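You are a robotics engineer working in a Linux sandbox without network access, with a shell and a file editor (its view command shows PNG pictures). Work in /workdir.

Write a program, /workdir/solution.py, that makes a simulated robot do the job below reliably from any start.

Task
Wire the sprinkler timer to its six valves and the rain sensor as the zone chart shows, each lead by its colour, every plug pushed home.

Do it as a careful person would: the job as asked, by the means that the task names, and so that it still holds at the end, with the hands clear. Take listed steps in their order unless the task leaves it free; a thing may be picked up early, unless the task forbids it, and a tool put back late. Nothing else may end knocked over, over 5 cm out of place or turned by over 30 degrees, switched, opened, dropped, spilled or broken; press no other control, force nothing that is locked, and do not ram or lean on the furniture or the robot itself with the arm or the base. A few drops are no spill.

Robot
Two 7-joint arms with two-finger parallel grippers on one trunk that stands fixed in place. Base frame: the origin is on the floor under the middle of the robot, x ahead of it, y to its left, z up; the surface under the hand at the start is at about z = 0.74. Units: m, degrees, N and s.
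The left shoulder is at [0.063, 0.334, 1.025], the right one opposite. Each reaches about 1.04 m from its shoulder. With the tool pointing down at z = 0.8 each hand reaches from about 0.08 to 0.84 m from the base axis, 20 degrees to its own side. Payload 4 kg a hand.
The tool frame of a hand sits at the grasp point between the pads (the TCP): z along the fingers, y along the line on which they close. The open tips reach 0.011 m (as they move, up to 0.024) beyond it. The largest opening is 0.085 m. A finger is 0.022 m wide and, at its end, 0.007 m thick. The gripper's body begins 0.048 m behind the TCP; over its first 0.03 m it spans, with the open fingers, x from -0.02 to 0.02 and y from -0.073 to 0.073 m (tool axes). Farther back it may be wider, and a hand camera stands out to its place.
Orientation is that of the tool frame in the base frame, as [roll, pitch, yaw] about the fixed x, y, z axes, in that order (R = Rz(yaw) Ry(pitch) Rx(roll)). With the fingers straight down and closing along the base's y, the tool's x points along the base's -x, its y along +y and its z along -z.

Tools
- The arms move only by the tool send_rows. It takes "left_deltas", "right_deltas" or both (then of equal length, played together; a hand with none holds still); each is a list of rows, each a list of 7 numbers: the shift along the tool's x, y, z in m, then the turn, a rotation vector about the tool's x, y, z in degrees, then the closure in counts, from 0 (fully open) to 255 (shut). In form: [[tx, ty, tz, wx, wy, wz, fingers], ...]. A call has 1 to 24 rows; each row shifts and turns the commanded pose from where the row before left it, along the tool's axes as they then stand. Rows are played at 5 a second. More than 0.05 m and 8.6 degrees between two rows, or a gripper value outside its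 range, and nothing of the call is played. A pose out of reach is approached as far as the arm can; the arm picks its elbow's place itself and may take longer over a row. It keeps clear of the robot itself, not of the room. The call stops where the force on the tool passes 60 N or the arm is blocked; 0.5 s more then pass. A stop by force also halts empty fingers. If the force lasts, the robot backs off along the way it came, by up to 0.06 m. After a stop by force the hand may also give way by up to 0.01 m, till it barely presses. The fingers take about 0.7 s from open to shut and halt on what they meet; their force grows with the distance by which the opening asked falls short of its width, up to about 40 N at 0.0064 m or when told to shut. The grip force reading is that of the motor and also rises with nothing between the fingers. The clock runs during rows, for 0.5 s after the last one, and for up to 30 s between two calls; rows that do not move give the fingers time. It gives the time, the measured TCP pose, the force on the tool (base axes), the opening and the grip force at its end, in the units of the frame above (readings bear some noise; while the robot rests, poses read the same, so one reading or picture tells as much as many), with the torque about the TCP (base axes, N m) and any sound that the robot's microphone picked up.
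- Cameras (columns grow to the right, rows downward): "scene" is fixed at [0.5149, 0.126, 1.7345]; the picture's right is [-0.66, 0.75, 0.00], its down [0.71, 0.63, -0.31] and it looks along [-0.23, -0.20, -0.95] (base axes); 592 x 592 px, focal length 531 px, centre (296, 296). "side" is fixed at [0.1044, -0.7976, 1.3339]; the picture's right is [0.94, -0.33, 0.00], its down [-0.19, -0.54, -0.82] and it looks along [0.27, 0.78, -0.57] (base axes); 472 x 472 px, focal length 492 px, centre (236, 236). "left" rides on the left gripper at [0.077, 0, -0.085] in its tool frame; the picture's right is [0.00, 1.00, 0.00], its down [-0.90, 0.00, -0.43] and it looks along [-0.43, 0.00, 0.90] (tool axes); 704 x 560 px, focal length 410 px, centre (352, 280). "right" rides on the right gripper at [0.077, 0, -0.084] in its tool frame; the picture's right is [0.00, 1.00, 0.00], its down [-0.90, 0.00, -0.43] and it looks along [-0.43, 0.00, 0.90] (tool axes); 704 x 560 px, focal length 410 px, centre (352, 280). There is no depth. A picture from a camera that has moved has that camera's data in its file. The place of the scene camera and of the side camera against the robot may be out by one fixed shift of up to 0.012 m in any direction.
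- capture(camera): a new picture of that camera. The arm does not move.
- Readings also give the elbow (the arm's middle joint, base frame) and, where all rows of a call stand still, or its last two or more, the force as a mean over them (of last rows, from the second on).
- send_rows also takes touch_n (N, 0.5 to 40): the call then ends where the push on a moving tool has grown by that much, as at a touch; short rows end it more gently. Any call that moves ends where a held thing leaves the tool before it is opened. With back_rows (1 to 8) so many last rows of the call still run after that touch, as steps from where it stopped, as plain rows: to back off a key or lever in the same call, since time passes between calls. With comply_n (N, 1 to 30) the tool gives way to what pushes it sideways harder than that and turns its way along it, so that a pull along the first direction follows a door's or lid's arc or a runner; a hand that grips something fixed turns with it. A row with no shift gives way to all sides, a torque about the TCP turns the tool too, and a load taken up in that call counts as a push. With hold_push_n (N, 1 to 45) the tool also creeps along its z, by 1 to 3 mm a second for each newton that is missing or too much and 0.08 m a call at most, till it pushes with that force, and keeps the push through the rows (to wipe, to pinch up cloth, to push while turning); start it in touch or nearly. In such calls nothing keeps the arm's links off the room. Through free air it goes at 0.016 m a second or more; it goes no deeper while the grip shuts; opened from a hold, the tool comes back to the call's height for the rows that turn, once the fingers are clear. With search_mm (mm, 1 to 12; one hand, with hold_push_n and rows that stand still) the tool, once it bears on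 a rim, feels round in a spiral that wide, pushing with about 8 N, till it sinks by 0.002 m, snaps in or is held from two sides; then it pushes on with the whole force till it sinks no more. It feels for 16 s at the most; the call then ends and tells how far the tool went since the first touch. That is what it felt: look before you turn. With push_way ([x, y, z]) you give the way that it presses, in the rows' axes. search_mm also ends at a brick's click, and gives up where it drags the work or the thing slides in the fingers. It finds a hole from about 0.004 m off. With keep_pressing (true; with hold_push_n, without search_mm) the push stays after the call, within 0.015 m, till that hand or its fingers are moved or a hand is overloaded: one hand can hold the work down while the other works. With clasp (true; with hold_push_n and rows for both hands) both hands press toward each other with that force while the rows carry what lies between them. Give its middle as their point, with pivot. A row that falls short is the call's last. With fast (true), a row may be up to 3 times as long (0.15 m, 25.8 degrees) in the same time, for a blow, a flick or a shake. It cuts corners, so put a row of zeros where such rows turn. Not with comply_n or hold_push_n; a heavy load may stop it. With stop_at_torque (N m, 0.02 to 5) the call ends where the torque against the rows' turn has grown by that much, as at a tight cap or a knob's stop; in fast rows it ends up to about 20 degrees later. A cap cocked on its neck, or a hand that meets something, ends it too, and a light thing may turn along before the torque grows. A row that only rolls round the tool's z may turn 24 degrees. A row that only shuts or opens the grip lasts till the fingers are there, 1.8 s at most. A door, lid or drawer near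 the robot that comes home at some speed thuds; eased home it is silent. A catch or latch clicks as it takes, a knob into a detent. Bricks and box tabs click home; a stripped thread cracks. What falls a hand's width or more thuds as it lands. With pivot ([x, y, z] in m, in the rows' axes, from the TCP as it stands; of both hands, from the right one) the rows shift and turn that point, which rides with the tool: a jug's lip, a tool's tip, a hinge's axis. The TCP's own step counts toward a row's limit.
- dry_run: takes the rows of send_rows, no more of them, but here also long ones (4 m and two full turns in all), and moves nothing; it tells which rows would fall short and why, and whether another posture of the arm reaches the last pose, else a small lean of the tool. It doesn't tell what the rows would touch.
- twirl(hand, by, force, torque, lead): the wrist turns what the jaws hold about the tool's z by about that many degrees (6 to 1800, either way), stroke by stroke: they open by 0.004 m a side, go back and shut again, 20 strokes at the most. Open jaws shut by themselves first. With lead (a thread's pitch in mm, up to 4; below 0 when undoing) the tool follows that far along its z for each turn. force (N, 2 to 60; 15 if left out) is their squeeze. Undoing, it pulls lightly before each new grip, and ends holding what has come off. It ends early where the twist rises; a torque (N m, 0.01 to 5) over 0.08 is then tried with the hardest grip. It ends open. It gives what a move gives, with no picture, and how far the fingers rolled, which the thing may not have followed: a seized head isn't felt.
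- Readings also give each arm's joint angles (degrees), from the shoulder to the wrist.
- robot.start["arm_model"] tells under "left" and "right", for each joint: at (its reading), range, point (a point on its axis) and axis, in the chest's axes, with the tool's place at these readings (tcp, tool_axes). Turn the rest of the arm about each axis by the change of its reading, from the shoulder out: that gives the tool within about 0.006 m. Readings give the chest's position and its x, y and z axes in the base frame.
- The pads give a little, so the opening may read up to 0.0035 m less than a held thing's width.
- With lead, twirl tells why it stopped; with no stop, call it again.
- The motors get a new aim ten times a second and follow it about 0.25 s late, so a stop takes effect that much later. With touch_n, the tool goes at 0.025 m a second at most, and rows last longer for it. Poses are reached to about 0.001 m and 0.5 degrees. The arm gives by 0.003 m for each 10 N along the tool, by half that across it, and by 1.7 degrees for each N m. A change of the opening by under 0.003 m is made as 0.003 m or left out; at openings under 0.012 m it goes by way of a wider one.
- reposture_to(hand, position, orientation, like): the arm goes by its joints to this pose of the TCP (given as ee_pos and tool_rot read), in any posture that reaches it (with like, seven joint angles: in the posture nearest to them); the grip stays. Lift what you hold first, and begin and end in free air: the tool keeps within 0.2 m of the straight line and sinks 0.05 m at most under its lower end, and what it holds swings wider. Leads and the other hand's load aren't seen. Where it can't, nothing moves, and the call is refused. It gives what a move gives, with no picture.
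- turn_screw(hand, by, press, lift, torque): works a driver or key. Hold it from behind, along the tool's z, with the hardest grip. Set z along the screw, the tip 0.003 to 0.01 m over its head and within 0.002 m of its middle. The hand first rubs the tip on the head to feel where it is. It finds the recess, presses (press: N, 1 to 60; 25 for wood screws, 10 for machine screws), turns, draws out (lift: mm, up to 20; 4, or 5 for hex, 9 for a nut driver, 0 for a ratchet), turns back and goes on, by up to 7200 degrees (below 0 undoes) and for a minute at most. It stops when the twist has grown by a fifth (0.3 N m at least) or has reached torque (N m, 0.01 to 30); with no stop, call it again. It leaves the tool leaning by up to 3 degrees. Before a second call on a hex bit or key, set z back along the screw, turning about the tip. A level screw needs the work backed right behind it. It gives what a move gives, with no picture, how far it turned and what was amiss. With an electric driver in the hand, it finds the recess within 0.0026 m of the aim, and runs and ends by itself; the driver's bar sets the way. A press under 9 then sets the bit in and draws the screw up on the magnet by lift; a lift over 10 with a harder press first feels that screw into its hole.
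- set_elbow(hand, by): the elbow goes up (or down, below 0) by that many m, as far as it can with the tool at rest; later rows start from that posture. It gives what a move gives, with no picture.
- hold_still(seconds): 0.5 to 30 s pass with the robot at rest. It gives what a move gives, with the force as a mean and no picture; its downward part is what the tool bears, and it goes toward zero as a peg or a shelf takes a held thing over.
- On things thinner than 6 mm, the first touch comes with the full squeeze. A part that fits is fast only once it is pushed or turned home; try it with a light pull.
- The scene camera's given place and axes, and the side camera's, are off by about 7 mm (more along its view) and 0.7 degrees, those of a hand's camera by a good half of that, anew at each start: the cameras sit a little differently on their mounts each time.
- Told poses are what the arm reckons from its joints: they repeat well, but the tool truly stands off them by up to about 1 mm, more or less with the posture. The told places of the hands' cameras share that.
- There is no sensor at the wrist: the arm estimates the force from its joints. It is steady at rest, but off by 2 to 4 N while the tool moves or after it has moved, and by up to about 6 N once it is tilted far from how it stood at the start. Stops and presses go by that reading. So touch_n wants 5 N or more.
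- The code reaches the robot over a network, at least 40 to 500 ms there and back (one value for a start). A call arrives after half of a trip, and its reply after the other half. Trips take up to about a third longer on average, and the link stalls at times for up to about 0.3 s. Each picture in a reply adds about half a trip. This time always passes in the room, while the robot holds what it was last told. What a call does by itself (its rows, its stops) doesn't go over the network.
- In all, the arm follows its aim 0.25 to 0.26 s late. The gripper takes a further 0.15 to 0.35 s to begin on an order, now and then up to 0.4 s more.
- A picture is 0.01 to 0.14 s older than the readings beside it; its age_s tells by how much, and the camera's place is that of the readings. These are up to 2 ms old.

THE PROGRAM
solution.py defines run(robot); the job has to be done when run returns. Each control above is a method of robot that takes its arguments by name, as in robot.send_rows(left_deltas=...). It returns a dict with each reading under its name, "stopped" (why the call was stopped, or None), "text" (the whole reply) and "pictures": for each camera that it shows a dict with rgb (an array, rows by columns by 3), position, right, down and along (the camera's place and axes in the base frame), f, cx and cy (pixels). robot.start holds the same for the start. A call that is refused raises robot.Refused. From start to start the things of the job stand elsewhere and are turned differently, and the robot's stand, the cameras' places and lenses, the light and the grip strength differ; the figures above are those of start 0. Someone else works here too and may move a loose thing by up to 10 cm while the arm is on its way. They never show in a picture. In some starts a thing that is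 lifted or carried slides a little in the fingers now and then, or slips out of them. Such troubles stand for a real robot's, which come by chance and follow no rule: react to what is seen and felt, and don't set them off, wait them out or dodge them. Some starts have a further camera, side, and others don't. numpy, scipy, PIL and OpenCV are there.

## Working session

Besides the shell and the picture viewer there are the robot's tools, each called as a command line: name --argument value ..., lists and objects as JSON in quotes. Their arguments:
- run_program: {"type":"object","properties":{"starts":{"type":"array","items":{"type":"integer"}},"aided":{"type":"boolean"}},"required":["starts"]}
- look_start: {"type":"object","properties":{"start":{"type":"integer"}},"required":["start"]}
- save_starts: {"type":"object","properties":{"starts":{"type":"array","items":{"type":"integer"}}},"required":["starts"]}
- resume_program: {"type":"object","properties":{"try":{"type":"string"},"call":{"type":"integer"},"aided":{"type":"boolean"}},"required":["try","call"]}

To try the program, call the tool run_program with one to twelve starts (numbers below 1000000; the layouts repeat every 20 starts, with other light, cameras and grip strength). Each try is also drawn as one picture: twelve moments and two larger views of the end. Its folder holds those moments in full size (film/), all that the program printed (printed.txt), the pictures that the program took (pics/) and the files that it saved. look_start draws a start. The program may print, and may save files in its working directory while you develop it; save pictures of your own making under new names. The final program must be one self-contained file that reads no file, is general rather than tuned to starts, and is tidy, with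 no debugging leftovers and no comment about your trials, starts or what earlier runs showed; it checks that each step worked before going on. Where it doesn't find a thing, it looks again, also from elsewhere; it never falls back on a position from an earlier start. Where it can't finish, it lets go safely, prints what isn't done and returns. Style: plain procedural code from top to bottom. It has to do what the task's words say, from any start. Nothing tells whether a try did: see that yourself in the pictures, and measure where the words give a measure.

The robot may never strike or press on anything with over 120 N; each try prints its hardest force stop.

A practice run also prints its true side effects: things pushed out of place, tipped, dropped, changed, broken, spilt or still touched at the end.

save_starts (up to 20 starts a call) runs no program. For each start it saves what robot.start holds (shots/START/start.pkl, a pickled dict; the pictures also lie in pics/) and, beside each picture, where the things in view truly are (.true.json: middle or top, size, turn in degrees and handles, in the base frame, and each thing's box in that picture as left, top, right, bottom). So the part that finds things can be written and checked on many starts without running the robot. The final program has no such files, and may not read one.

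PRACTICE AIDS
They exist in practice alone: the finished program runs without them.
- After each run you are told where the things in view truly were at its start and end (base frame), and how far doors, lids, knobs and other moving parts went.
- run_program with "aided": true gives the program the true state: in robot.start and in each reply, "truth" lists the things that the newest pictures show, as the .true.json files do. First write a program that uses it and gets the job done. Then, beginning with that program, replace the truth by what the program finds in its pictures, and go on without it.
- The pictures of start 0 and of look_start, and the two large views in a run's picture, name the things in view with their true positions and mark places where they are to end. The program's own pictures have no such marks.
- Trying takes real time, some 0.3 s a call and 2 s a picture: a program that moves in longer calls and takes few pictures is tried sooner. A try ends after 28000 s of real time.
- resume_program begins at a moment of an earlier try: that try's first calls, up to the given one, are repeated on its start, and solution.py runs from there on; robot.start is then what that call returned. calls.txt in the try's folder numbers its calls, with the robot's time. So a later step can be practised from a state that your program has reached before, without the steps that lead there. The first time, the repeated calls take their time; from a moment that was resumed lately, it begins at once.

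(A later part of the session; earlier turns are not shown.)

View /workdir/tmp/m.png

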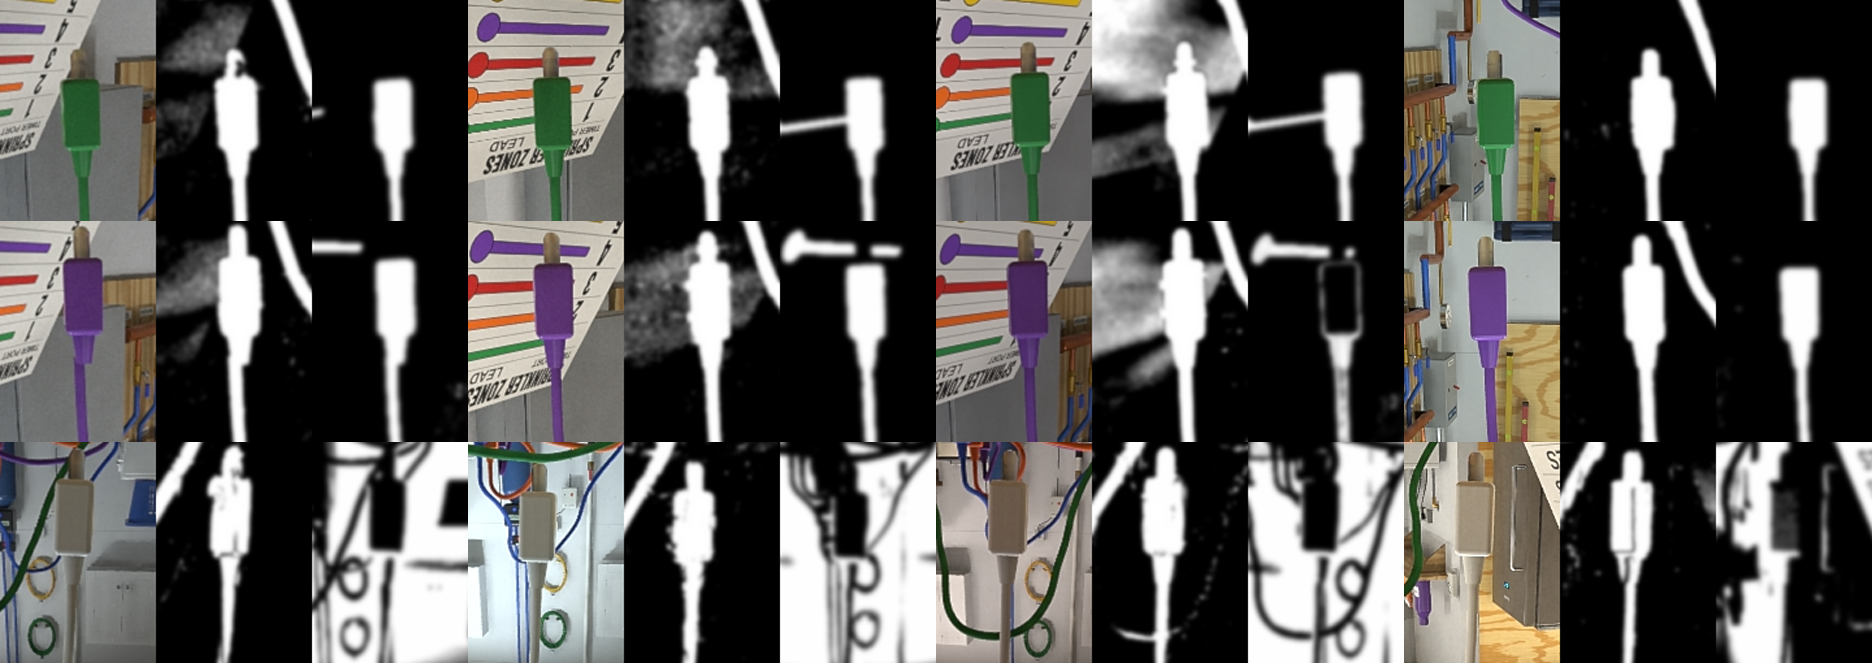

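```bash
cd /workdir; ls; wc -l src/*.py; cat mk.sh; cat src/p0_head.py src/p1_arm.py src/p2_cam.py
```

```text
__pycache__
am0.py
e1.py
e2.py
e3.py
e4.py
e5.py
e6.py
geo.py
k1.py
k2.py
keep
kin.py
kin2.py
lib0.py
mk.sh
mont.py
pics
runs
shots
solution.py
src
src_013
start0
tmp
   28 src/dbg.py
   43 src/p0_head.py
  131 src/p1_arm.py
   40 src/p2_cam.py
  109 src/p3_board.py
   86 src/p4_colour.py
  100 src/p5_plug.py
   86 src/p6_grip.py
  308 src/p7_steps.py
   12 src/res.py
  180 src/t_full.py
   16 src/t_run.py
   13 src/t_survey.py
   13 src/t_x.py
 1165 total
#!/bin/bash
cd /workdir; cat src/p[0-9]*.py src/dbg.py "$@" > solution.py; python -m py_compile solution.py
"""Wire the sprinkler timer to its valves and the rain sensor, lead by lead."""
import cv2
import numpy as np
from scipy.ndimage import map_coordinates
from scipy.optimize import least_squares
from scipy.spatial.transform import Rotation

X, Y, Z = np.eye(3)
HANDS = ("left", "right")
SIDE = {"left": 1, "right": -1}
OTHER = {"left": "right", "right": "left"}

WIDE, HALF_OPEN, NARROW, SHUT = 60, 120, 175, 255
WRIST = 0.31
CAMERA_PLACE, CAMERA_TILT = np.array([0.077, 0, -0.085]), 25.5

TABLE_Z = 0.74
PORT_PITCH, VALVE_PITCH, ROW_GAP = 0.036, 0.045, 0.108
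PORT_HEIGHT, VALVE_HEIGHT = 0.050, 0.078
LYING_HEIGHT, SEATED_HEIGHT = 0.0155, 0.012
HANG_BEHIND = 0.06

state = {}


def unit(v):
    return np.asarray(v, float) / np.linalg.norm(v)


def frame(z, x):
    """The rotation whose z axis is z and whose x axis lies nearest to x."""
    z = unit(z)
    x = unit(x - np.dot(x, z) * z)
    return np.column_stack([x, np.cross(z, x), z])


def turn(axis, degrees):
    return Rotation.from_rotvec(unit(axis) * np.radians(degrees)).as_matrix()


def heading(degrees):
    return turn(Z, degrees) @ X


# ---------------------------------------------------------------- arms

def arm_chain(hand, angles):
    """Tool place, tool axes, joint points and joint axes of an arm at these joint angles."""
    model = state["start"]["arm_model"][hand]
    chest = np.array(state["start"]["chest position"])
    rotation, shift, points, axes = np.eye(3), np.zeros(3), [], []
    for point, axis, change in zip(model["point"], model["axis"], angles - model["at"]):
        points.append(rotation @ (chest + point) + shift)
        axes.append(rotation @ unit(axis))
        step = turn(axes[-1], change)
        rotation, shift = step @ rotation, step @ (shift - points[-1]) + points[-1]
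    tool_axes = frame(model["tool_axes"][2], np.array(model["tool_axes"][0]))
    return rotation @ (chest + model["tcp"]) + shift, rotation @ tool_axes, np.array(points), np.array(axes)


def posture(hand, place, axes, swivel=0):
    """Joint angles with the elbow up for a tool pose, or None where it is out of comfortable reach."""
    model = state["start"]["arm_model"][hand]
    wrist = place - WRIST * axes[:, 2]
    outward = wrist - model["point"][1] - state["start"]["chest position"]
    if not 0.255 < np.linalg.norm(outward) < 0.72:
        return None
    angles = np.array([-SIDE[hand] * np.degrees(np.arctan2(outward[1], outward[0])), 30, swivel, 95, 0, 50, 0.0])
    for _ in range(80):
        now_place, now_axes, points, joint_axes = arm_chain(hand, angles)
        now_wrist = now_place - WRIST * now_axes[:, 2]
        error = np.append(wrist - now_wrist, 0.3 * Rotation.from_matrix(axes @ now_axes.T).as_rotvec())
        if np.linalg.norm(error) < 1e-3:
            break
        jacobian = np.vstack([np.cross(joint_axes, now_wrist - points).T, 0.3 * joint_axes.T])
        jacobian[:, 2] = 0
        step = np.degrees(jacobian.T @ np.linalg.solve(jacobian @ jacobian.T + 1e-5 * np.eye(6), error))
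        angles += step * min(1, 20 / np.abs(step).max())
    else:
        return None
    if abs(wrap(angles[4])) > 120:
        angles[4:] = angles[4] + 180, -angles[5], angles[6] + 180
    angles = wrap(angles)
    low, high = np.array(model["range"]).T
    return angles if np.all((angles > low + 2) & (angles < high - 2)) else None


def wrap(degrees):
    return (degrees + 180) % 360 - 180


def note(reply):
    state["reading"] = reply
    return reply


def heard(sound):
    return any(line.startswith("heard") and sound in line for line in state["reading"]["text"].splitlines())


def pose(hand):
    reading = state["reading"]
    axes = Rotation.from_euler("xyz", reading[hand + "_tool_rot"], degrees=True).as_matrix()
    return np.array(reading[hand + "_ee_pos"], float), axes


def swing(robot, hand, place, axes):
    """Go to a pose by the joints, which also sets the elbow and the wrist right."""
    for swivel in (0, -25, 25, -50, 50):
        angles = posture(hand, place, axes, swivel)
        if angles is None:
            continue
        try:
            note(robot.reposture_to(hand=hand, position=place.tolist(), like=angles.tolist(),
                                    orientation=Rotation.from_matrix(axes).as_euler("xyz", degrees=True).tolist()))
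        except robot.Refused:
            continue
        return np.linalg.norm(pose(hand)[0] - place) < 0.01
    return False


def look(robot, hand):
    return as_view(robot.capture(camera=hand)["pictures"][hand], hand)


def viewpoint(target, distance, azimuth, tilt):
    """The tool pose whose camera looks at a target from this distance, azimuth and tilt off the vertical."""
    back = turn(heading(azimuth + 90), tilt) @ Z
    axes = frame(-back, heading(azimuth)) @ turn(Y, CAMERA_TILT)
    return target + distance * back - axes @ CAMERA_PLACE, axes


def look_at(robot, hand, target, distance, azimuth, tilt):
    """A picture of the target, with the hand leaning as far as the arm's reach asks; None if there is no way."""
    place, axes = viewpoint(target, distance, azimuth, tilt)
    shoulder = state["start"]["arm_model"][hand]["point"][1]
    for lean in (0, 8, -8, 16, -16, 24, -24, 32, -32):
        leaning = turn(np.cross(Z, shoulder - target), lean)
        if swing(robot, hand, target + leaning @ (place - target), leaning @ axes):
            note(robot.hold_still(seconds=0.5))
            return look(robot, hand)
    return None


def move(robot, goals, speed=0.2, **options):
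    """Take the hands in straight lines to their goals, {hand: (place, axes)}, starting and ending gently."""
    paths = {}
    for hand, (place, axes) in goals.items():
        now_place, now_axes = pose(hand)
        paths[hand] = now_axes, place - now_place, Rotation.from_matrix(now_axes.T @ axes).as_rotvec()
    steps = max(max(np.linalg.norm(shift) / (0.2 * speed), np.degrees(np.linalg.norm(twist)) / 8)
                for _, shift, twist in paths.values())
    pace = np.convolve(np.ones(int(steps) + 1), np.ones(min(4, int(steps) + 1)))
    done = np.append(0, np.cumsum(pace)) / pace.sum()
    rows = {hand: [[*map(float, shift * share @ axes @ Rotation.from_rotvec(twist * before).as_matrix()),
                    *map(float, np.degrees(twist * share)), state["fingers"][hand]]
                   for before, share in zip(done, np.diff(done))]
            for hand, (axes, shift, twist) in paths.items()}
    held = sum(map(has_plug, HANDS))
    for first in range(0, len(done) - 1, 24):
        reply = note(robot.send_rows(**{hand + "_deltas": rows[hand][first:first + 24] for hand in rows}, **options))
        if reply["stopped"]:
            return sum(map(has_plug, HANDS)) < held and move(robot, goals, speed, **options)
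    return all(np.linalg.norm(pose(hand)[0] - goals[hand][0]) < 0.03 for hand in goals)


def set_fingers(robot, hand, closure):
    state["fingers"][hand] = closure
    note(robot.send_rows(**{hand + "_deltas": [[0, 0, 0, 0, 0, 0, closure]]}))


def has_plug(hand):
    return state["fingers"][hand] == SHUT and 0.011 < state["reading"][hand + "_width"] < 0.015


# ---------------------------------------------------------------- pictures

def as_view(picture, hand):
    axes = np.column_stack([picture["right"], picture["down"], picture["along"]])
    rgb = np.asarray(picture["rgb"], np.float32)
    return {"hand": hand, "rgb": rgb, "light": rgb.max(axis=2),
            "place": np.array(picture["position"], float), "axes": Rotation.from_matrix(axes).as_matrix(),
            "f": picture["f"], "centre": np.array([picture["cx"] - 0.5, picture["cy"] - 0.5])}


def camera_pose(view, mount=None):
    """Place and axes of a view's camera, corrected for the error of its mount."""
    mount = state["mount"][view["hand"]] if mount is None else mount
    return view["place"] + view["axes"] @ mount[:3], view["axes"] @ Rotation.from_rotvec(mount[3:]).as_matrix()


def project(view, points, mount=None):
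    place, axes = camera_pose(view, mount)
    local = (np.asarray(points) - place) @ axes
    return view["centre"] + view["f"] * local[..., :2] / np.maximum(local[..., 2:], 1e-3)


def sight(view, pixel):
    """The camera's place and the direction in which it sees a pixel."""
    place, axes = camera_pose(view)
    return place, unit(axes @ np.append((np.asarray(pixel) - view["centre"]) / view["f"], 1))


def level_grid(middle, half, step):
    """Points of a level square round a middle; the first index runs along x, the second along y."""
    ticks = np.arange(-round(half / step), round(half / step) + 1) * step
    return middle + ticks[:, None, None] * X + ticks[None, :, None] * Y


def sample(view, image, points):
    """An image of this view, read at the places where the points appear."""
    pixels = project(view, points).astype(np.float32)
    return cv2.remap(image, pixels[..., 0], pixels[..., 1], cv2.INTER_LINEAR)
```

```bash
cd /workdir; cat src/p7_steps.py
```

```text
# ---------------------------------------------------------------- looking round

def rise(robot, hand, height):
    place, axes = pose(hand)
    return place[2] > height - 0.01 or move(robot, {hand: (np.append(place[:2], height), axes)}, 0.15)


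def park(robot, hand):
    rise(robot, hand, 1.03)
    rest = np.array([0.42, 0.36 * SIDE[hand], 1.08])
    return np.linalg.norm(pose(hand)[0] - rest) < 0.01 or swing(robot, hand, rest, frame(-Z, X))


def survey(robot, target, distance):
    """Find the board near a target, measure it and both cameras, and take the colours of the valve caps."""
    state["mount"] = {hand: np.zeros(6) for hand in HANDS}
    park(robot, "right")
    first = look_at(robot, "left", target, 0.42, 180, 25)
    board = find_board(first) if first else None
    if board is None:
        return False
    views = []
    for hand in HANDS:
        park(robot, OTHER[hand])
        views += [look_at(robot, hand, board[:3] + 0.06 * Z, distance, azimuth, 25) for azimuth in (-90, 0, 90)]
    upright, views = views[1], [first] + [view for view in views if view]
    if upright is None or not fit_board(views, board):
        return False
    state["face"] = upright, state["board"]["left"]
    read_caps(views)
    dbg("BOARD", state["board"], state["mount"])
    return True


def find_chart(robot):
    """The valve for each port as the chart behind the board shows it, or None."""
    for aside, distance, tilt in ((0, 0.42, 50), (0.08, 0.46, 55), (-0.08, 0.46, 45), (0, 0.52, 60), (0, 0.36, 40)):
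        for hand in ("right", "left"):
            park(robot, OTHER[hand])
            view = look_at(robot, hand, state["board"][hand][:3] + [0.26, aside, 0.11], distance, 180, tilt)
            chart = view and read_chart(view)
            dbg("CHART", chart)
            if chart:
                return chart
    return None


def overview(robot, hand, spot=(0, 0.3, 0.26)):
    """A picture of the table on this hand's side of the board, from a spot given as (ahead, outward, up)."""
    rise(robot, hand, 1.0)
    swing(robot, hand, state["board"][hand][:3] + np.multiply(spot, [1, SIDE[hand], 1]), frame(-Z, SIDE[hand] * Y))
    set_fingers(robot, hand, NARROW)
    return look(robot, hand)


def plugs_beside(view, valve):
    """The plugs in this valve's colour that an overview shows on its side of the board."""
    middle = state["board"][view["hand"]][:3] + [0, 0.33 * SIDE[view["hand"]], LYING_HEIGHT]
    return lying_plugs(mark_colour(view, valve, 0.35), middle, 0.22)


def plan_leads(robot, chart):
    """The leads in working order: side by side, from far to near, each picked up by the hand on its side."""
    seen = {}
    for hand in HANDS:
        park(robot, OTHER[hand])
        view = overview(robot, hand)
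        seen[hand] = [plugs_beside(view, valve) for valve in range(7)]
    leads = []
    for port, valve in enumerate(chart):
        feeder = max(HANDS, key=lambda hand: sum(plug[0] for plug in seen[hand][valve]))
        dbg("PLAN", valve, feeder, {hand: [round(float(plug[0]), 2) for plug in seen[hand][valve]] for hand in HANDS})
        leads.append({"port": port, "valve": valve, "feeder": feeder, "taker": OTHER[feeder], "plugged": [],
                      "distance": max((plug[1][0] for plug in seen[feeder][valve]), default=0)})
    return sorted(leads, key=lambda lead: (SIDE[lead["feeder"]], -lead["distance"]))


# ---------------------------------------------------------------- pushing a plug home

def seat_of(lead, end):
    """Where the middle of a plug is when it is home in the lead's port or valve."""
    index = lead["port"] if end == "port" else 7 + lead["valve"]
    return socket_points(state["board"][lead["taker"]])[index] + SEATED_HEIGHT * Z


def aim_offsets():
    """Offsets in tool axes that cover the ground round a socket, likeliest first."""
    lattice = [0.003 * np.array([i + j / 2, 0.8 * j, 0]) for i in range(-4, 5) for j in range(-2, 3)]
    return sorted(lattice, key=lambda offset: np.hypot(offset[0], 1.3 * offset[1]))[:21]


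def press(robot, hand, lowest):
    """Press down in short, yielding steps till the plug snaps home, bears on the rim, or is stuck."""
    step = {hand + "_deltas": [[0, 0, 0.002, 0, 0, 0, SHUT]], "comply_n": 3}
    idle, touched = state["reading"][hand + "_contact_force"][2], None
    while has_plug(hand) and pose(hand)[0][2] > lowest:
        push = note(robot.send_rows(**step))[hand + "_contact_force"][2] - idle
        height = pose(hand)[0][2]
        if heard("snap"):
            note(robot.send_rows(**step))
            return "home"
        if push > 50 or state["reading"]["stopped"]:
            break
        if touched is None and push > 5:
            touched = height, push
        elif touched and touched[1] + 7 < push < 26 and touched[0] - height < 0.00007 * (push - touched[1]):
            return "rim"
    return "stuck"


def insert(robot, lead, end, ahead):
    """Feel for the socket with the taker's plug, push it home, let go and rise."""
    taker = lead["taker"]
    place, axes = rear_grip(seat_of(lead, end), -Z, ahead)
    move(robot, {taker: (place + 0.05 * Z, axes)}, 0.1)
    outcomes = []
    for offset in aim_offsets():
        aim = place + axes @ offset
        move(robot, {taker: (aim + 0.022 * Z, axes)}, 0.06)
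        dbg("AIM", offset * 1000, (pose(taker)[0] - aim) * 1000, look(robot, taker) and "")
        move(robot, {taker: (aim + 0.016 * Z, axes)}, 0.04)
        outcomes.append(press(robot, taker, place[2] - 0.012))
        dbg("SEAT", end, outcomes, (pose(taker)[0] - place) @ axes * 1000)
        if outcomes[-1] == "home":
            lead["plugged"].append(end)
            set_fingers(robot, taker, NARROW)
            move(robot, {taker: shifted(pose(taker), 0.04 * Z)}, 0.06)
            break
        move(robot, {taker: (aim + 0.024 * Z, axes)}, 0.06)
        if outcomes.count("stuck") == 3 or not has_plug(taker):
            break
    move(robot, {taker: (np.append(place[:2], 1.0), axes)}, 0.15)
    return end in lead["plugged"]


# ---------------------------------------------------------------- the steps for one lead

def find_lead(robot, lead):
    """The lead's lying plugs, looked for from several spots and on both sides of the board."""
    for feeder in (lead["feeder"], lead["taker"]):
        park(robot, OTHER[feeder])
        for spot in ((0, 0.3, 0.26), (0.08, 0.2, 0.3), (-0.08, 0.22, 0.3), (0, 0.42, 0.32)):
            plugs = plugs_beside(overview(robot, feeder, spot), lead["valve"])
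            dbg("PLUGS", plugs)
            if plugs:
                lead.update(feeder=feeder, taker=OTHER[feeder])
                return plugs
    return []


def pick(robot, lead):
    """The feeder finds the lead and lifts one plug crosswise, while the taker comes near."""
    for hand in (lead["feeder"], lead["taker"]):
        if state["fingers"][hand] == SHUT:
            set_fingers(robot, hand, NARROW)
            move(robot, {hand: backed(pose(hand), 0.06)})
    plugs = find_lead(robot, lead)
    if not plugs:
        return False
    feeder, taker, side = lead["feeder"], lead["taker"], SIDE[lead["feeder"]]
    plugs.sort(key=lambda plug: lying_grip(feeder, *plug[1:])[0] + plug[1][0])
    _, centre, pin = plugs[0]
    grip = lying_grip(feeder, centre, pin)[1]
    lead["meeting"] = side_meeting(feeder, plugs[-1][1])
    if grip is None or lead["meeting"] is None:
        return False
    move(robot, {feeder: shifted(grip, 0.12 * Z + 0.07 * side * np.cross(Z, pin))})
    swing(robot, taker, *shifted(rear_grip(*lead["meeting"]), -0.24 * side * Y + 0.14 * Z))
    views = [mark_colour(look(robot, feeder), lead["valve"], 0.22)]
    move(robot, {feeder: shifted(grip, 0.07 * Z)})
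    views.append(mark_colour(look(robot, feeder), lead["valve"], 0.2))
    plugs = lying_plugs(views[1], centre, 0.016)
    if not plugs:
        return False
    _, centre, pin = plugs[0]
    score, found, _ = best_plug(views, box_grid(centre, (0.008, 0.008, 0.014), 0.001), [pin])
    dbg("NEAR", plugs[0], "STEREO", score, (found - centre) * 1000)
    grip = lying_grip(feeder, found if score > 0.7 and abs(found[2] - centre[2]) > 0.0055 else centre, pin)[1]
    if grip is None:
        return False
    move(robot, {feeder: shifted(grip, 0.018 * Z)})
    move(robot, {feeder: grip}, 0.03, touch_n=14)
    set_fingers(robot, feeder, SHUT)
    if not has_plug(feeder):
        return False
    move(robot, {feeder: shifted(pose(feeder), 0.125 * Z - 0.02 * pin)}, 0.12)
    dbg(look(robot, feeder) and "")
    return has_plug(feeder)


def hand_over(robot, lead, centre, pin, ahead):
    """The taker grips the feeder's plug from behind; then the feeder lets go and draws back."""
    feeder, taker = lead["feeder"], lead["taker"]
    grip = shifted(rear_grip(centre, pin, ahead), (state["board"][taker] - state["board"][feeder])[:3])
    state["fingers"][taker] = 100
    move(robot, {taker: backed(grip, 0.06)})
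    if not has_plug(feeder):
        return False
    move(robot, {taker: grip}, 0.06)
    set_fingers(robot, taker, SHUT)
    if not has_plug(taker):
        set_fingers(robot, taker, 100)
        move(robot, {taker: backed(grip, 0.06)}, 0.06)
        return False
    set_fingers(robot, feeder, NARROW)
    move(robot, {feeder: backed(pose(feeder), 0.11)}, 0.12)
    dbg(look(robot, taker) and "")
    return has_plug(taker)


def first_handover(robot, lead):
    centre, pin, ahead = lead["meeting"]
    move(robot, {lead["feeder"]: pick_grip(centre, pin, crosswise(lead["feeder"], ahead))}, 0.12)
    move(robot, {lead["taker"]: shifted(backed(rear_grip(centre, pin, ahead), 0.06), 0.09 * Z)})
    return hand_over(robot, lead, centre, pin, ahead)


def catch(robot, lead):
    """The taker lifts the lead till its other plug hangs free, and the feeder takes that plug crosswise."""
    feeder, taker = lead["feeder"], lead["taker"]
    centre, pin, ahead = lead["meeting"]
    across, holding = crosswise(feeder, ahead), rear_grip(centre, pin, ahead)
    guess = centre - HANG_BEHIND * ahead - 0.011 * Z
    state["fingers"][feeder] = 0
    move(robot, {feeder: shifted(backed(catch_grip(guess, -Z, across), 0.11), 0.075 * Z)})
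    move(robot, {taker: shifted(holding, 0.125 * Z)}, 0.06)
    before = look(robot, feeder)
    move(robot, {taker: shifted(holding, 0.168 * Z)}, 0.005)
    move(robot, {taker: shifted(holding, 0.28 * Z)}, 0.05)
    found = hanging_plug(look(robot, feeder), before, lead["valve"], guess, ahead)
    if found is None or not has_plug(taker):
        return False
    grip = catch_grip(found - 0.001 * Z, -Z, across)
    move(robot, {feeder: backed(grip, 0.06)}, 0.1)
    move(robot, {feeder: grip}, 0.08)
    set_fingers(robot, feeder, SHUT)
    dbg(look(robot, feeder) and "")
    if not has_plug(feeder):
        set_fingers(robot, feeder, 0)
        move(robot, {feeder: backed(grip, 0.11)}, 0.1)
    return has_plug(feeder)


def sight_board(robot, lead, end, ahead, others):
    """The taker looks down at the timer from over a socket, from further spots if need be."""
    height = {"port": 0.24, "valve": 0.17}[end]
    for aside, tilt in ((0, 12), (0.04, 20), (-0.04, 20)):
        over = seat_of(lead, end) + height * Z + aside * np.cross(Z, ahead)
        move(robot, {lead["taker"]: rear_grip(over, turn(np.cross(ahead, Z), tilt) @ -Z, ahead), **others}, 0.1)
        if follow_board(look(robot, lead["taker"])):
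            return True
    return False


def plug_port(robot, lead):
    """Both hands carry the lead over the board, and the taker pushes its plug into the timer."""
    feeder, taker = lead["feeder"], lead["taker"]
    centre, pin, ahead = lead["high"] = high_meeting(feeder, seat_of(lead, "port"))
    holding = catch_grip(centre, pin, crosswise(feeder, ahead, pin))
    place, axes = pose(feeder)
    if place[2] < holding[0][2] - 0.05:
        move(robot, {feeder: (np.append(place[:2], holding[0][2]), turn(axes[:, 1], 40) @ axes)}, 0.1)
    if not sight_board(robot, lead, "port", ahead, {feeder: shifted(holding, -0.02 * ahead)}):
        return False
    move(robot, {taker: rear_grip(seat_of(lead, "port") + 0.11 * Z, -Z, ahead), feeder: holding}, 0.1)
    return has_plug(feeder) and has_plug(taker) and insert(robot, lead, "port", ahead)


def second_handover(robot, lead):
    centre, pin, ahead = lead["high"]
    taker, across = lead["taker"], crosswise(lead["feeder"], ahead)
    state["fingers"][taker] = NARROW
    move(robot, {taker: rear_grip(seat_of(lead, "port") + 0.06 * across + 0.3 * Z, pin - Z, ahead)})
    move(robot, {taker: backed(rear_grip(centre, pin, ahead), 0.11)})
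    if not hand_over(robot, lead, centre, pin, ahead):
        return False
    move(robot, {lead["feeder"]: shifted(pose(lead["feeder"]), 0.14 * SIDE[lead["feeder"]] * Y)})
    return True


def plug_valve(robot, lead):
    ahead = heading(state["board"][lead["taker"]][3])
    return sight_board(robot, lead, "valve", ahead, {}) and insert(robot, lead, "valve", ahead)


def next_step(lead, last):
    """What to do next, going by what the hands hold and what is plugged in."""
    feeding, taking = has_plug(lead["feeder"]), has_plug(lead["taker"])
    if taking:
        return plug_valve if lead["plugged"] else plug_port if feeding else catch
    if feeding:
        return first_handover if last in (pick, first_handover) else second_handover if "high" in lead else None
    return None if lead["plugged"] else pick


def wire(robot, lead):
    """Plug in both ends of one lead, going on from whatever state a failed step leaves."""
    step, failures = None, 0
    while len(lead["plugged"]) < 2 and failures < 5:
        step = next_step(lead, step)
        dbg("--", step and step.__name__)
        if step is None:
            return False
        if not step(robot, lead):
            dbg("FAILED", step.__name__)
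            failures += 1
    return len(lead["plugged"]) == 2
```

```bash
cd /workdir; cat src/p3_board.py src/p4_colour.py src/p5_plug.py src/p6_grip.py
```

```text
# ---------------------------------------------------------------- the board

def socket_points(board):
    """The seven timer ports, then the seven valve sockets, each row from left to right."""
    x, y, z, yaw = board
    ahead, left = heading(yaw), heading(yaw + 90)
    steps = np.arange(3, -4, -1)[:, None]
    ports = ahead * ROW_GAP / 2 + steps * PORT_PITCH * left + PORT_HEIGHT * Z
    valves = -ahead * ROW_GAP / 2 + steps * VALVE_PITCH * left + VALVE_HEIGHT * Z
    return np.vstack([ports, valves]) + [x, y, z]


def hole_score(view, grid):
    """How much darker each grid point is than the darkest part of a small ring round it."""
    step = grid[1, 0, 0] - grid[0, 0, 0]
    light = cv2.GaussianBlur(sample(view, view["light"], grid), (0, 0), 0.0008 / step)
    reach = round(0.0055 / step)
    ring = np.zeros((2 * reach + 1,) * 2, np.uint8)
    cv2.circle(ring, (reach, reach), reach, 1)
    around = cv2.erode(light, ring)
    return np.maximum(around - light, 0) / (around + 30)


def find_board(view):
    """The board's rough place [x, y, z, yaw] from the pattern of its holes, or None."""
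    place, ray = sight(view, view["centre"])
    middle = place + ray * (TABLE_Z - place[2]) / ray[2]
    maps = []
    for height in (PORT_HEIGHT, VALVE_HEIGHT):
        grid = level_grid(middle + height * Z, 0.36, 0.001)
        score = np.minimum(hole_score(view, grid) / 0.3, 1)
        maps.append(cv2.GaussianBlur(cv2.dilate(score, np.ones((9, 9))), (0, 0), 2)[::2, ::2])
    best, board = 6.0, None
    for yaw in np.arange(-45, 46):
        shifts = np.round(socket_points([0, 0, 0, yaw])[:, :2] / 0.002).astype(int)
        total = sum(np.roll(maps[i // 7], -shift, axis=(0, 1)) for i, shift in enumerate(shifts))
        i, j = np.unravel_index(total.argmax(), total.shape)
        if total[i, j] > best:
            best, board = total[i, j], np.array([*grid[2 * i, 2 * j, :2], TABLE_Z, yaw])
    return board


def find_hole(view, guess, radius):
    """The pixel at which a socket's hole is seen near the guessed place, or None."""
    grid = level_grid(guess, radius + 0.007, 0.0005)
    score = hole_score(view, grid)
    score[np.linalg.norm(grid - guess, axis=2) > radius] = 0
    if score.max() < 0.15:
        return None
    peak = grid[np.unravel_index(score.argmax(), score.shape)]
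    weight = np.maximum(score - score.max() / 2, 0) * (np.linalg.norm(grid - peak, axis=2) < 0.004)
    return project(view, (grid * weight[..., None]).sum(axis=(0, 1)) / weight.sum())


def fit_board(views, board):
    """Fit the board, both camera mounts and the small offset between the arms to the holes seen in the views."""
    def unpack(values):
        mounts = {"left": values[:6], "right": values[6:12]}
        return mounts, {hand: board + np.append(values[12:15] + SIDE[hand] * values[16:], 100 * values[15])
                        for hand in HANDS}

    def misfit(values):
        mounts, boards = unpack(values)
        points = {hand: socket_points(boards[hand]) for hand in HANDS}
        errors = [project(view, points[view["hand"]][i], mounts[view["hand"]]) - pixel for view, i, pixel in seen]
        return np.concatenate(errors + [values[:12] / 0.008, values[16:] / 0.0005])

    values = np.zeros(19)
    for radius in (0.013, 0.006, 0.003):
        boards = unpack(values)[1]
        seen = [(view, i, find_hole(view, point, radius))
                for view in views for i, point in enumerate(socket_points(boards[view["hand"]]))]
        seen = [entry for entry in seen if entry[2] is not None]
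        if min(sum(view["hand"] == hand for view, _, _ in seen) for hand in HANDS) < 20:
            return False
        values = least_squares(misfit, values, loss="soft_l1", f_scale=0.7, x_scale=0.001).x
        state["mount"], state["board"] = unpack(values)
    return np.median(np.abs(misfit(values))) < 1


def timer_face(view, board, margin, step):
    """The print on the timer's top, seen from straight above, with a margin round it."""
    ahead = np.arange(-round((0.036 + margin) / step), round((0.036 + margin) / step) + 1) * step
    across = np.arange(-round((0.13 + margin) / step), round((0.13 + margin) / step) + 1) * step
    middle = socket_points(board)[3] + 0.0075 * heading(board[3])
    points = middle + ahead[:, None, None] * heading(board[3]) + across[:, None] * heading(board[3] + 90)
    shade = np.log(sample(view, view["rgb"].mean(axis=2), points) + 20)
    return cv2.GaussianBlur(shade, (0, 0), 0.001 / step) - cv2.GaussianBlur(shade, (0, 0), 0.004 / step)


def follow_board(view):
    """Find the timer's print again in a new view and update the board's place; False if it is not seen."""
    board = state["board"][view["hand"]]
    for reach, step, angles in ((0.15, 0.002, np.arange(-30, 31, 1.5)), (0.004, 0.0005, np.arange(-1.2, 1.3, 0.2))):
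        known = timer_face(*state["face"], 0, step)
        turned = [board + [0, 0, 0, angle] for angle in angles]
        scores = np.array([cv2.matchTemplate(timer_face(view, guess, reach, step), known, cv2.TM_CCOEFF_NORMED)
                           for guess in turned])
        k, i, j = np.unravel_index(scores.argmax(), scores.shape)
        board = turned[k] + np.append(turn(Z, turned[k][3]) @ [i * step - reach, j * step - reach, 0], 0)
    dbg("FOLLOW", scores.max(), (board - state["board"][view["hand"]]) * [1000, 1000, 1000, 1])
    if scores.max() < 0.3:
        return False
    change = board - state["board"][view["hand"]]
    if np.hypot(*change[:2]) > 0.0015 or abs(change[3]) > 0.7:
        state["board"] = {hand: state["board"][hand] + change for hand in HANDS}
    return True


# ---------------------------------------------------------------- colours and the chart

def chroma(rgb, hand):
    """White-balanced colours as complex numbers: the angle is the hue, the length the saturation."""
    hue, saturation, _ = cv2.split(cv2.cvtColor(np.float32(rgb / state["white"][hand]), cv2.COLOR_RGB2HSV))
    return saturation * np.exp(1j * np.radians(hue))


def read_caps(views):
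    """Balance each camera on the timer's white top, then take the colours of the seven valve caps."""
    ring = np.array([heading(angle) for angle in range(0, 360, 15)])
    tops, caps = {hand: [] for hand in HANDS}, []
    for view in views:
        points = socket_points(state["board"][view["hand"]])[:, None]
        tops[view["hand"]].extend(sample(view, view["rgb"], points[:7] + 0.006 * ring).reshape(-1, 3))
        caps.append(np.median(sample(view, view["rgb"], points[7:] + 0.009 * ring), axis=1))
    state["white"] = {}
    for hand in HANDS:
        top = np.array([rgb for rgb in tops[hand] if rgb.min() > 40])
        top = top[top.max(axis=1) <= max(248, np.percentile(top.max(axis=1), 10))]
        state["white"][hand] = 255 * np.median(top / top.max(axis=1, keepdims=True), axis=0)
    colours = np.concatenate([chroma(cap[None], view["hand"]) for cap, view in zip(caps, views)])
    least_glare = np.take_along_axis(colours, np.argsort(np.abs(colours), axis=0)[len(views) // 2:], axis=0)
    colours = np.median(least_glare.real, axis=0) + 1j * np.median(least_glare.imag, axis=0)
    state["colours"] = np.where(np.abs(colours) < 0.2, 0, colours)


def is_white(valve):
    return state["colours"][valve] == 0


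def likeness(view, valve):
    """For each pixel, from 0 to 1: is its colour nearer to this valve's cap than to other caps and the background?"""
    def distance(samples):
        return np.abs(palette[:, None] - np.ravel(samples)).min(axis=1)

    colours = chroma(cv2.GaussianBlur(view["rgb"], (0, 0), 0.7), view["hand"])
    index = np.int32(np.round(50 + 50 * colours.real) * 101 + np.round(50 + 50 * colours.imag))
    palette = (np.arange(-50, 51)[:, None] + 1j * np.arange(-50, 51)).ravel() / 50
    shades = np.outer(state["colours"], np.linspace(0.65, 1.15, 9))
    own = distance(shades[valve])
    lit = np.clip((view["light"] - 25) / 15, 0, 1)
    common = palette[(np.bincount(index[lit > 0], minlength=len(palette)) > 0.002 * index.size)
                     & (own > (0.2 if is_white(valve) else 0.06))]
    rivals = distance(np.concatenate([np.delete(shades, valve, axis=0).ravel(), common]))
    if is_white(valve):
        lit = np.clip((view["light"] / np.percentile(view["light"], 75) - 0.6) / 0.2, 0, 1)
    return np.float32(np.clip(0.5 + (rivals - own) / 0.1, 0, 1)[index] * lit)


def find_bar(view, valve):
    """Middle and direction, in pixels, of the chart's bar in this valve's colour, or None."""
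    mask = cv2.morphologyEx(np.uint8(likeness(view, valve) > 0.4), cv2.MORPH_OPEN, np.ones((4, 4)))
    board = state["board"][view["hand"]]
    bars = []
    for outline in cv2.findContours(mask, cv2.RETR_EXTERNAL, cv2.CHAIN_APPROX_NONE)[0]:
        middle, size, angle = cv2.minAreaRect(outline)
        place, ray = sight(view, middle)
        behind = (place + ray * (TABLE_Z - place[2]) / min(ray[2], -0.01) - board[:3]) @ heading(board[3])
        if max(size) > max(40, 3.5 * min(size)) and behind > ROW_GAP:
            bars.append((cv2.contourArea(outline), middle, angle + 90 * (size[1] > size[0])))
    return max(bars)[1:] if bars else None


def read_chart(view):
    """For the ports from left to right, the valve whose colour the chart shows in that row; None if unclear."""
    whites = [valve for valve in range(7) if is_white(valve)]
    bars = {valve: find_bar(view, valve) for valve in range(7) if valve not in whites}
    if len(whites) > 1 or None in bars.values():
        return None
    angles = np.array([angle for _, angle in bars.values()])
    slant = np.angle(np.exp(2j * np.radians(angles)).sum()) / 2
    down = np.array([-np.sin(slant), np.cos(slant)])
    down *= -np.sign(down @ (Z @ view["axes"])[:2])
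    order = sorted(bars, key=lambda valve: down @ bars[valve][0])
    gaps = np.diff([down @ bars[valve][0] for valve in order])
    gaps = gaps / np.median(gaps)
    wide = np.flatnonzero(gaps > 1.5)
    if np.abs(wrap(2 * (angles - np.degrees(slant)))).max() > 20 or np.abs(gaps - gaps.round().clip(1, 2)).max() > 0.3:
        return None
    if len(wide) > len(whites):
        return None
    white_row = wide[0] + 1 if len(wide) else len(order)
    return order[:white_row] + whites + order[white_row:]


# ---------------------------------------------------------------- finding plugs

def plug_pattern():
    """Points of a plug's outline as (along the pin, across, weight): inside counts for, outside against."""
    inside = [(a, b) for a in (-10, -6, -2, 2, 6, 10) for b in (-4.5, 0, 4.5)]
    inside += [(a, 0) for a in (-15, -19, -23, -27, -31)]
    outside = [(a, b) for a in (-9, -3, 3, 9) for b in (-11, 11)]
    outside += [(a, b) for a in (-26, -21, -17, 17, 21) for b in (-6.5, 6.5)] + [(28, -2), (28, 2)]
    return np.array([(a / 1000, b / 1000, 1 / len(inside)) for a, b in inside]
                    + [(a / 1000, b / 1000, -1 / len(outside)) for a, b in outside])


def match_at(view, points):
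    return map_coordinates(view["match"], np.moveaxis(project(view, points), -1, 0)[::-1], order=1)


def plug_score(view, centres, pin):
    """For each centre, up to 1, how well a plug there with its pin along this direction fits the view."""
    along, across, weight = plug_pattern().T
    sideways = np.cross(pin, centres - view["place"])
    sideways /= np.linalg.norm(sideways, axis=1, keepdims=True)
    points = centres[:, None] + along[:, None] * pin + across[:, None] * sideways[:, None]
    return match_at(view, points) @ weight


def mark_colour(view, valve, distance):
    """The view with a map of how well each pixel matches a lead's colour, blurred by 1 mm at this distance."""
    return dict(view, match=cv2.GaussianBlur(likeness(view, valve), (0, 0), 0.001 * view["f"] / distance))


def mark_change(view, before):
    """The view with a map of how much each pixel differs from an earlier picture taken from the same place."""
    now, then = (np.log(cv2.GaussianBlur(each["rgb"], (0, 0), 1) + 15) for each in (view, before))
    change = np.abs(now - then - np.median(now - then, axis=(0, 1))).max(axis=2)
    return dict(view, match=cv2.GaussianBlur(np.clip((change - 0.04) / 0.1, 0, 1), (0, 0), 1.5))


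def box_grid(middle, half, step):
    ticks = [np.arange(-round(reach / step), round(reach / step) + 1) * step for reach in half]
    return middle + np.stack(np.meshgrid(*ticks, indexing="ij"), axis=-1).reshape(-1, 3)


def best_plug(views, centres, pins):
    """Score, centre and pin direction of the candidate that fits all the views best."""
    for view in views:
        centres = centres[match_at(view, centres) > 0.5]
    if not len(centres):
        return 0, None, None
    scores = np.array([np.mean([plug_score(view, centres, pin) for view in views], axis=0) for pin in pins])
    i, j = np.unravel_index(scores.argmax(), scores.shape)
    return scores[i, j], centres[j], pins[i]


def cable_score(view, centre, pin):
    """Up to 1, how well a thin line of the lead's colour runs on from the back of a lying plug."""
    best = 0
    for bend in range(-12, 13):
        ways = np.array([turn(Z, bend * step) @ -pin for step in range(12)])
        line = centre - 0.022 * pin - 0.003 * Z + np.cumsum(0.004 * ways, axis=0)
        beside = 0.006 * np.cross(Z, ways)
        flanks = np.maximum(match_at(view, line + beside), match_at(view, line - beside))
        best = max(best, np.mean(match_at(view, line) - flanks))
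    return best


def lying_plugs(view, middle, half):
    """The plugs that lie within a square in this view, best first, as (score, centre, pin direction)."""
    centres = box_grid(middle, (half, half, 0), 0.002)
    for step in (X, -X, Y, -Y):
        centres = centres[match_at(view, centres + 0.003 * step) > 0.5]
    if not len(centres):
        return []
    pins = np.array([heading(angle) for angle in range(0, 360, 10)])
    scores = np.array([plug_score(view, centres, pin) for pin in pins])
    found = []
    while scores.max() > 0.55 and len(found) < 12:
        i, j = np.unravel_index(scores.argmax(), scores.shape)
        near = np.linalg.norm(centres - centres[j], axis=1) < 0.014
        options = []
        for pin in (pins[i], -pins[i]):
            score, centre, pin = best_plug([view], box_grid(centres[j], (0.004, 0.004, 0), 0.001),
                                           [turn(Z, angle) @ pin for angle in range(-12, 13, 3)])
            options.append(((2 * score + cable_score(view, centre, pin)) / 3, centre, pin))
        found.append(max(options, key=lambda option: option[0]))
        scores[:, near] = 0
    return sorted([plug for plug in found if plug[0] > 0.6], key=lambda plug: -plug[0])[:2]



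def hanging_plug(view, before, valve, guess, ahead):
    """Where a plug hangs, near the guess and in the upright plane along ahead; None if it is not seen there."""
    centres = guess + box_grid(0, (0.05, 0, 0.03), 0.001) @ frame(Z, ahead).T
    pins = [unit(lean * ahead - Z) for lean in (-0.15, -0.07, 0, 0.07, 0.15)]
    for marked in (mark_change(view, before), mark_colour(view, valve, 0.2)):
        score, centre, _ = best_plug([marked], centres, pins)
        dbg("DANGLE", score, centre, None if centre is None else (centre - guess) @ frame(Z, ahead) * 1000)
        if score > 0.8:
            return centre
    return None

# ---------------------------------------------------------------- grips and meeting places

def pick_grip(centre, pin, approach):
    """The tool pose that holds a plug crosswise by its front half, with the camera on the cable's side."""
    return centre + 0.014 * pin - 0.0185 * approach, frame(approach, -pin)


def catch_grip(centre, pin, approach):
    """The same, but deeper between the fingers and with the camera on the pin's side."""
    return centre + 0.014 * pin - 0.005 * approach, frame(approach, pin)


def rear_grip(centre, pin, camera_side):
    """The tool pose that holds a plug by its rear half, pin first, as for pushing it in."""
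    return centre - 0.021 * pin, frame(pin, camera_side)


def shifted(tool_pose, shift):
    return tool_pose[0] + shift, tool_pose[1]


def backed(tool_pose, distance):
    return shifted(tool_pose, -distance * tool_pose[1][:, 2])


def arm_line(hand, place, axes):
    """Points along an arm from its foot to its hand, or None where the pose is out of comfortable reach."""
    angles = posture(hand, place, axes)
    if angles is None or angles[3] > 135:
        return None
    corners = [*arm_chain(hand, angles)[2][[0, 1, 3, 5]], place - 0.2 * axes[:, 2]]
    return np.concatenate([np.linspace(a, b, 8) for a, b in zip(corners, corners[1:])])


def clearance(poses):
    lines = [arm_line(hand, *poses[hand]) for hand in HANDS]
    if any(line is None for line in lines):
        return 0
    return np.linalg.norm(lines[0][:, None] - lines[1], axis=2).min()


def lying_grip(hand, centre, pin):
    """The least lean with which a hand reaches a lying plug, and the tool pose; the pose is None if there is none."""
    outward = centre - state["start"]["arm_model"][hand]["point"][1]
    for lean in sorted(range(-18, 19, 3), key=abs):
        grip = pick_grip(centre + 0.0003 * abs(lean) * Z, pin, turn(np.cross(Z, outward), lean) @ -Z)
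        if posture(hand, *grip) is not None:
            return abs(lean), grip
    return 90, None


def crosswise(feeder, ahead, pin=-Z):
    """The direction in which the feeding hand points when the other one faces this way."""
    return SIDE[feeder] * unit(np.cross(pin, ahead))


def side_meeting(feeder, far_plug):
    """Where, beside the board, the first plug changes hands: its place and pin, and the way the taker faces."""
    taker, side, board = OTHER[feeder], SIDE[feeder], state["board"][feeder]
    roomy = np.array([0.5, board[1] + 0.25 * side, 0])
    for share in np.linspace(0, 1, 11):
        for angle in range(-10, 51, 5):
            ahead = heading(side * angle)
            across = crosswise(feeder, ahead)
            pin = turn(np.cross(ahead, Z), 55) @ -Z
            centre = ((1 - share) * (far_plug + HANG_BEHIND * ahead) + share * roomy) * [1, 1, 0] + 0.895 * Z
            taking = rear_grip(centre, pin, ahead)
            catching = catch_grip(centre - HANG_BEHIND * ahead, -Z, across)
            stages = [(pick_grip(centre, pin, across), taking), (catching, shifted(taking, 0.28 * Z)),
                      (shifted(catching, 0.1 * Z), shifted(taking, 0.28 * Z)),
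                      (backed(catching, 0.11), shifted(taking, 0.28 * Z))]
            if (side * (centre - board[:3])[1] > 0.2
                    and all(clearance({feeder: a, taker: b}) > 0.21 for a, b in stages)):
                dbg("MEET", share, angle, centre)
                return centre, pin, ahead
    return None


def high_meeting(feeder, port):
    """The same for the second plug: above the plugged leads, leaning so that both hands come from above."""
    ahead = heading(-15 * SIDE[feeder])
    across = crosswise(feeder, ahead)
    centre = (port - 0.11 * ahead - 0.04 * across) * [1, 1, 0] + 1.02 * Z
    return centre, turn(np.cross(Z, across), 40) @ -Z, ahead
```

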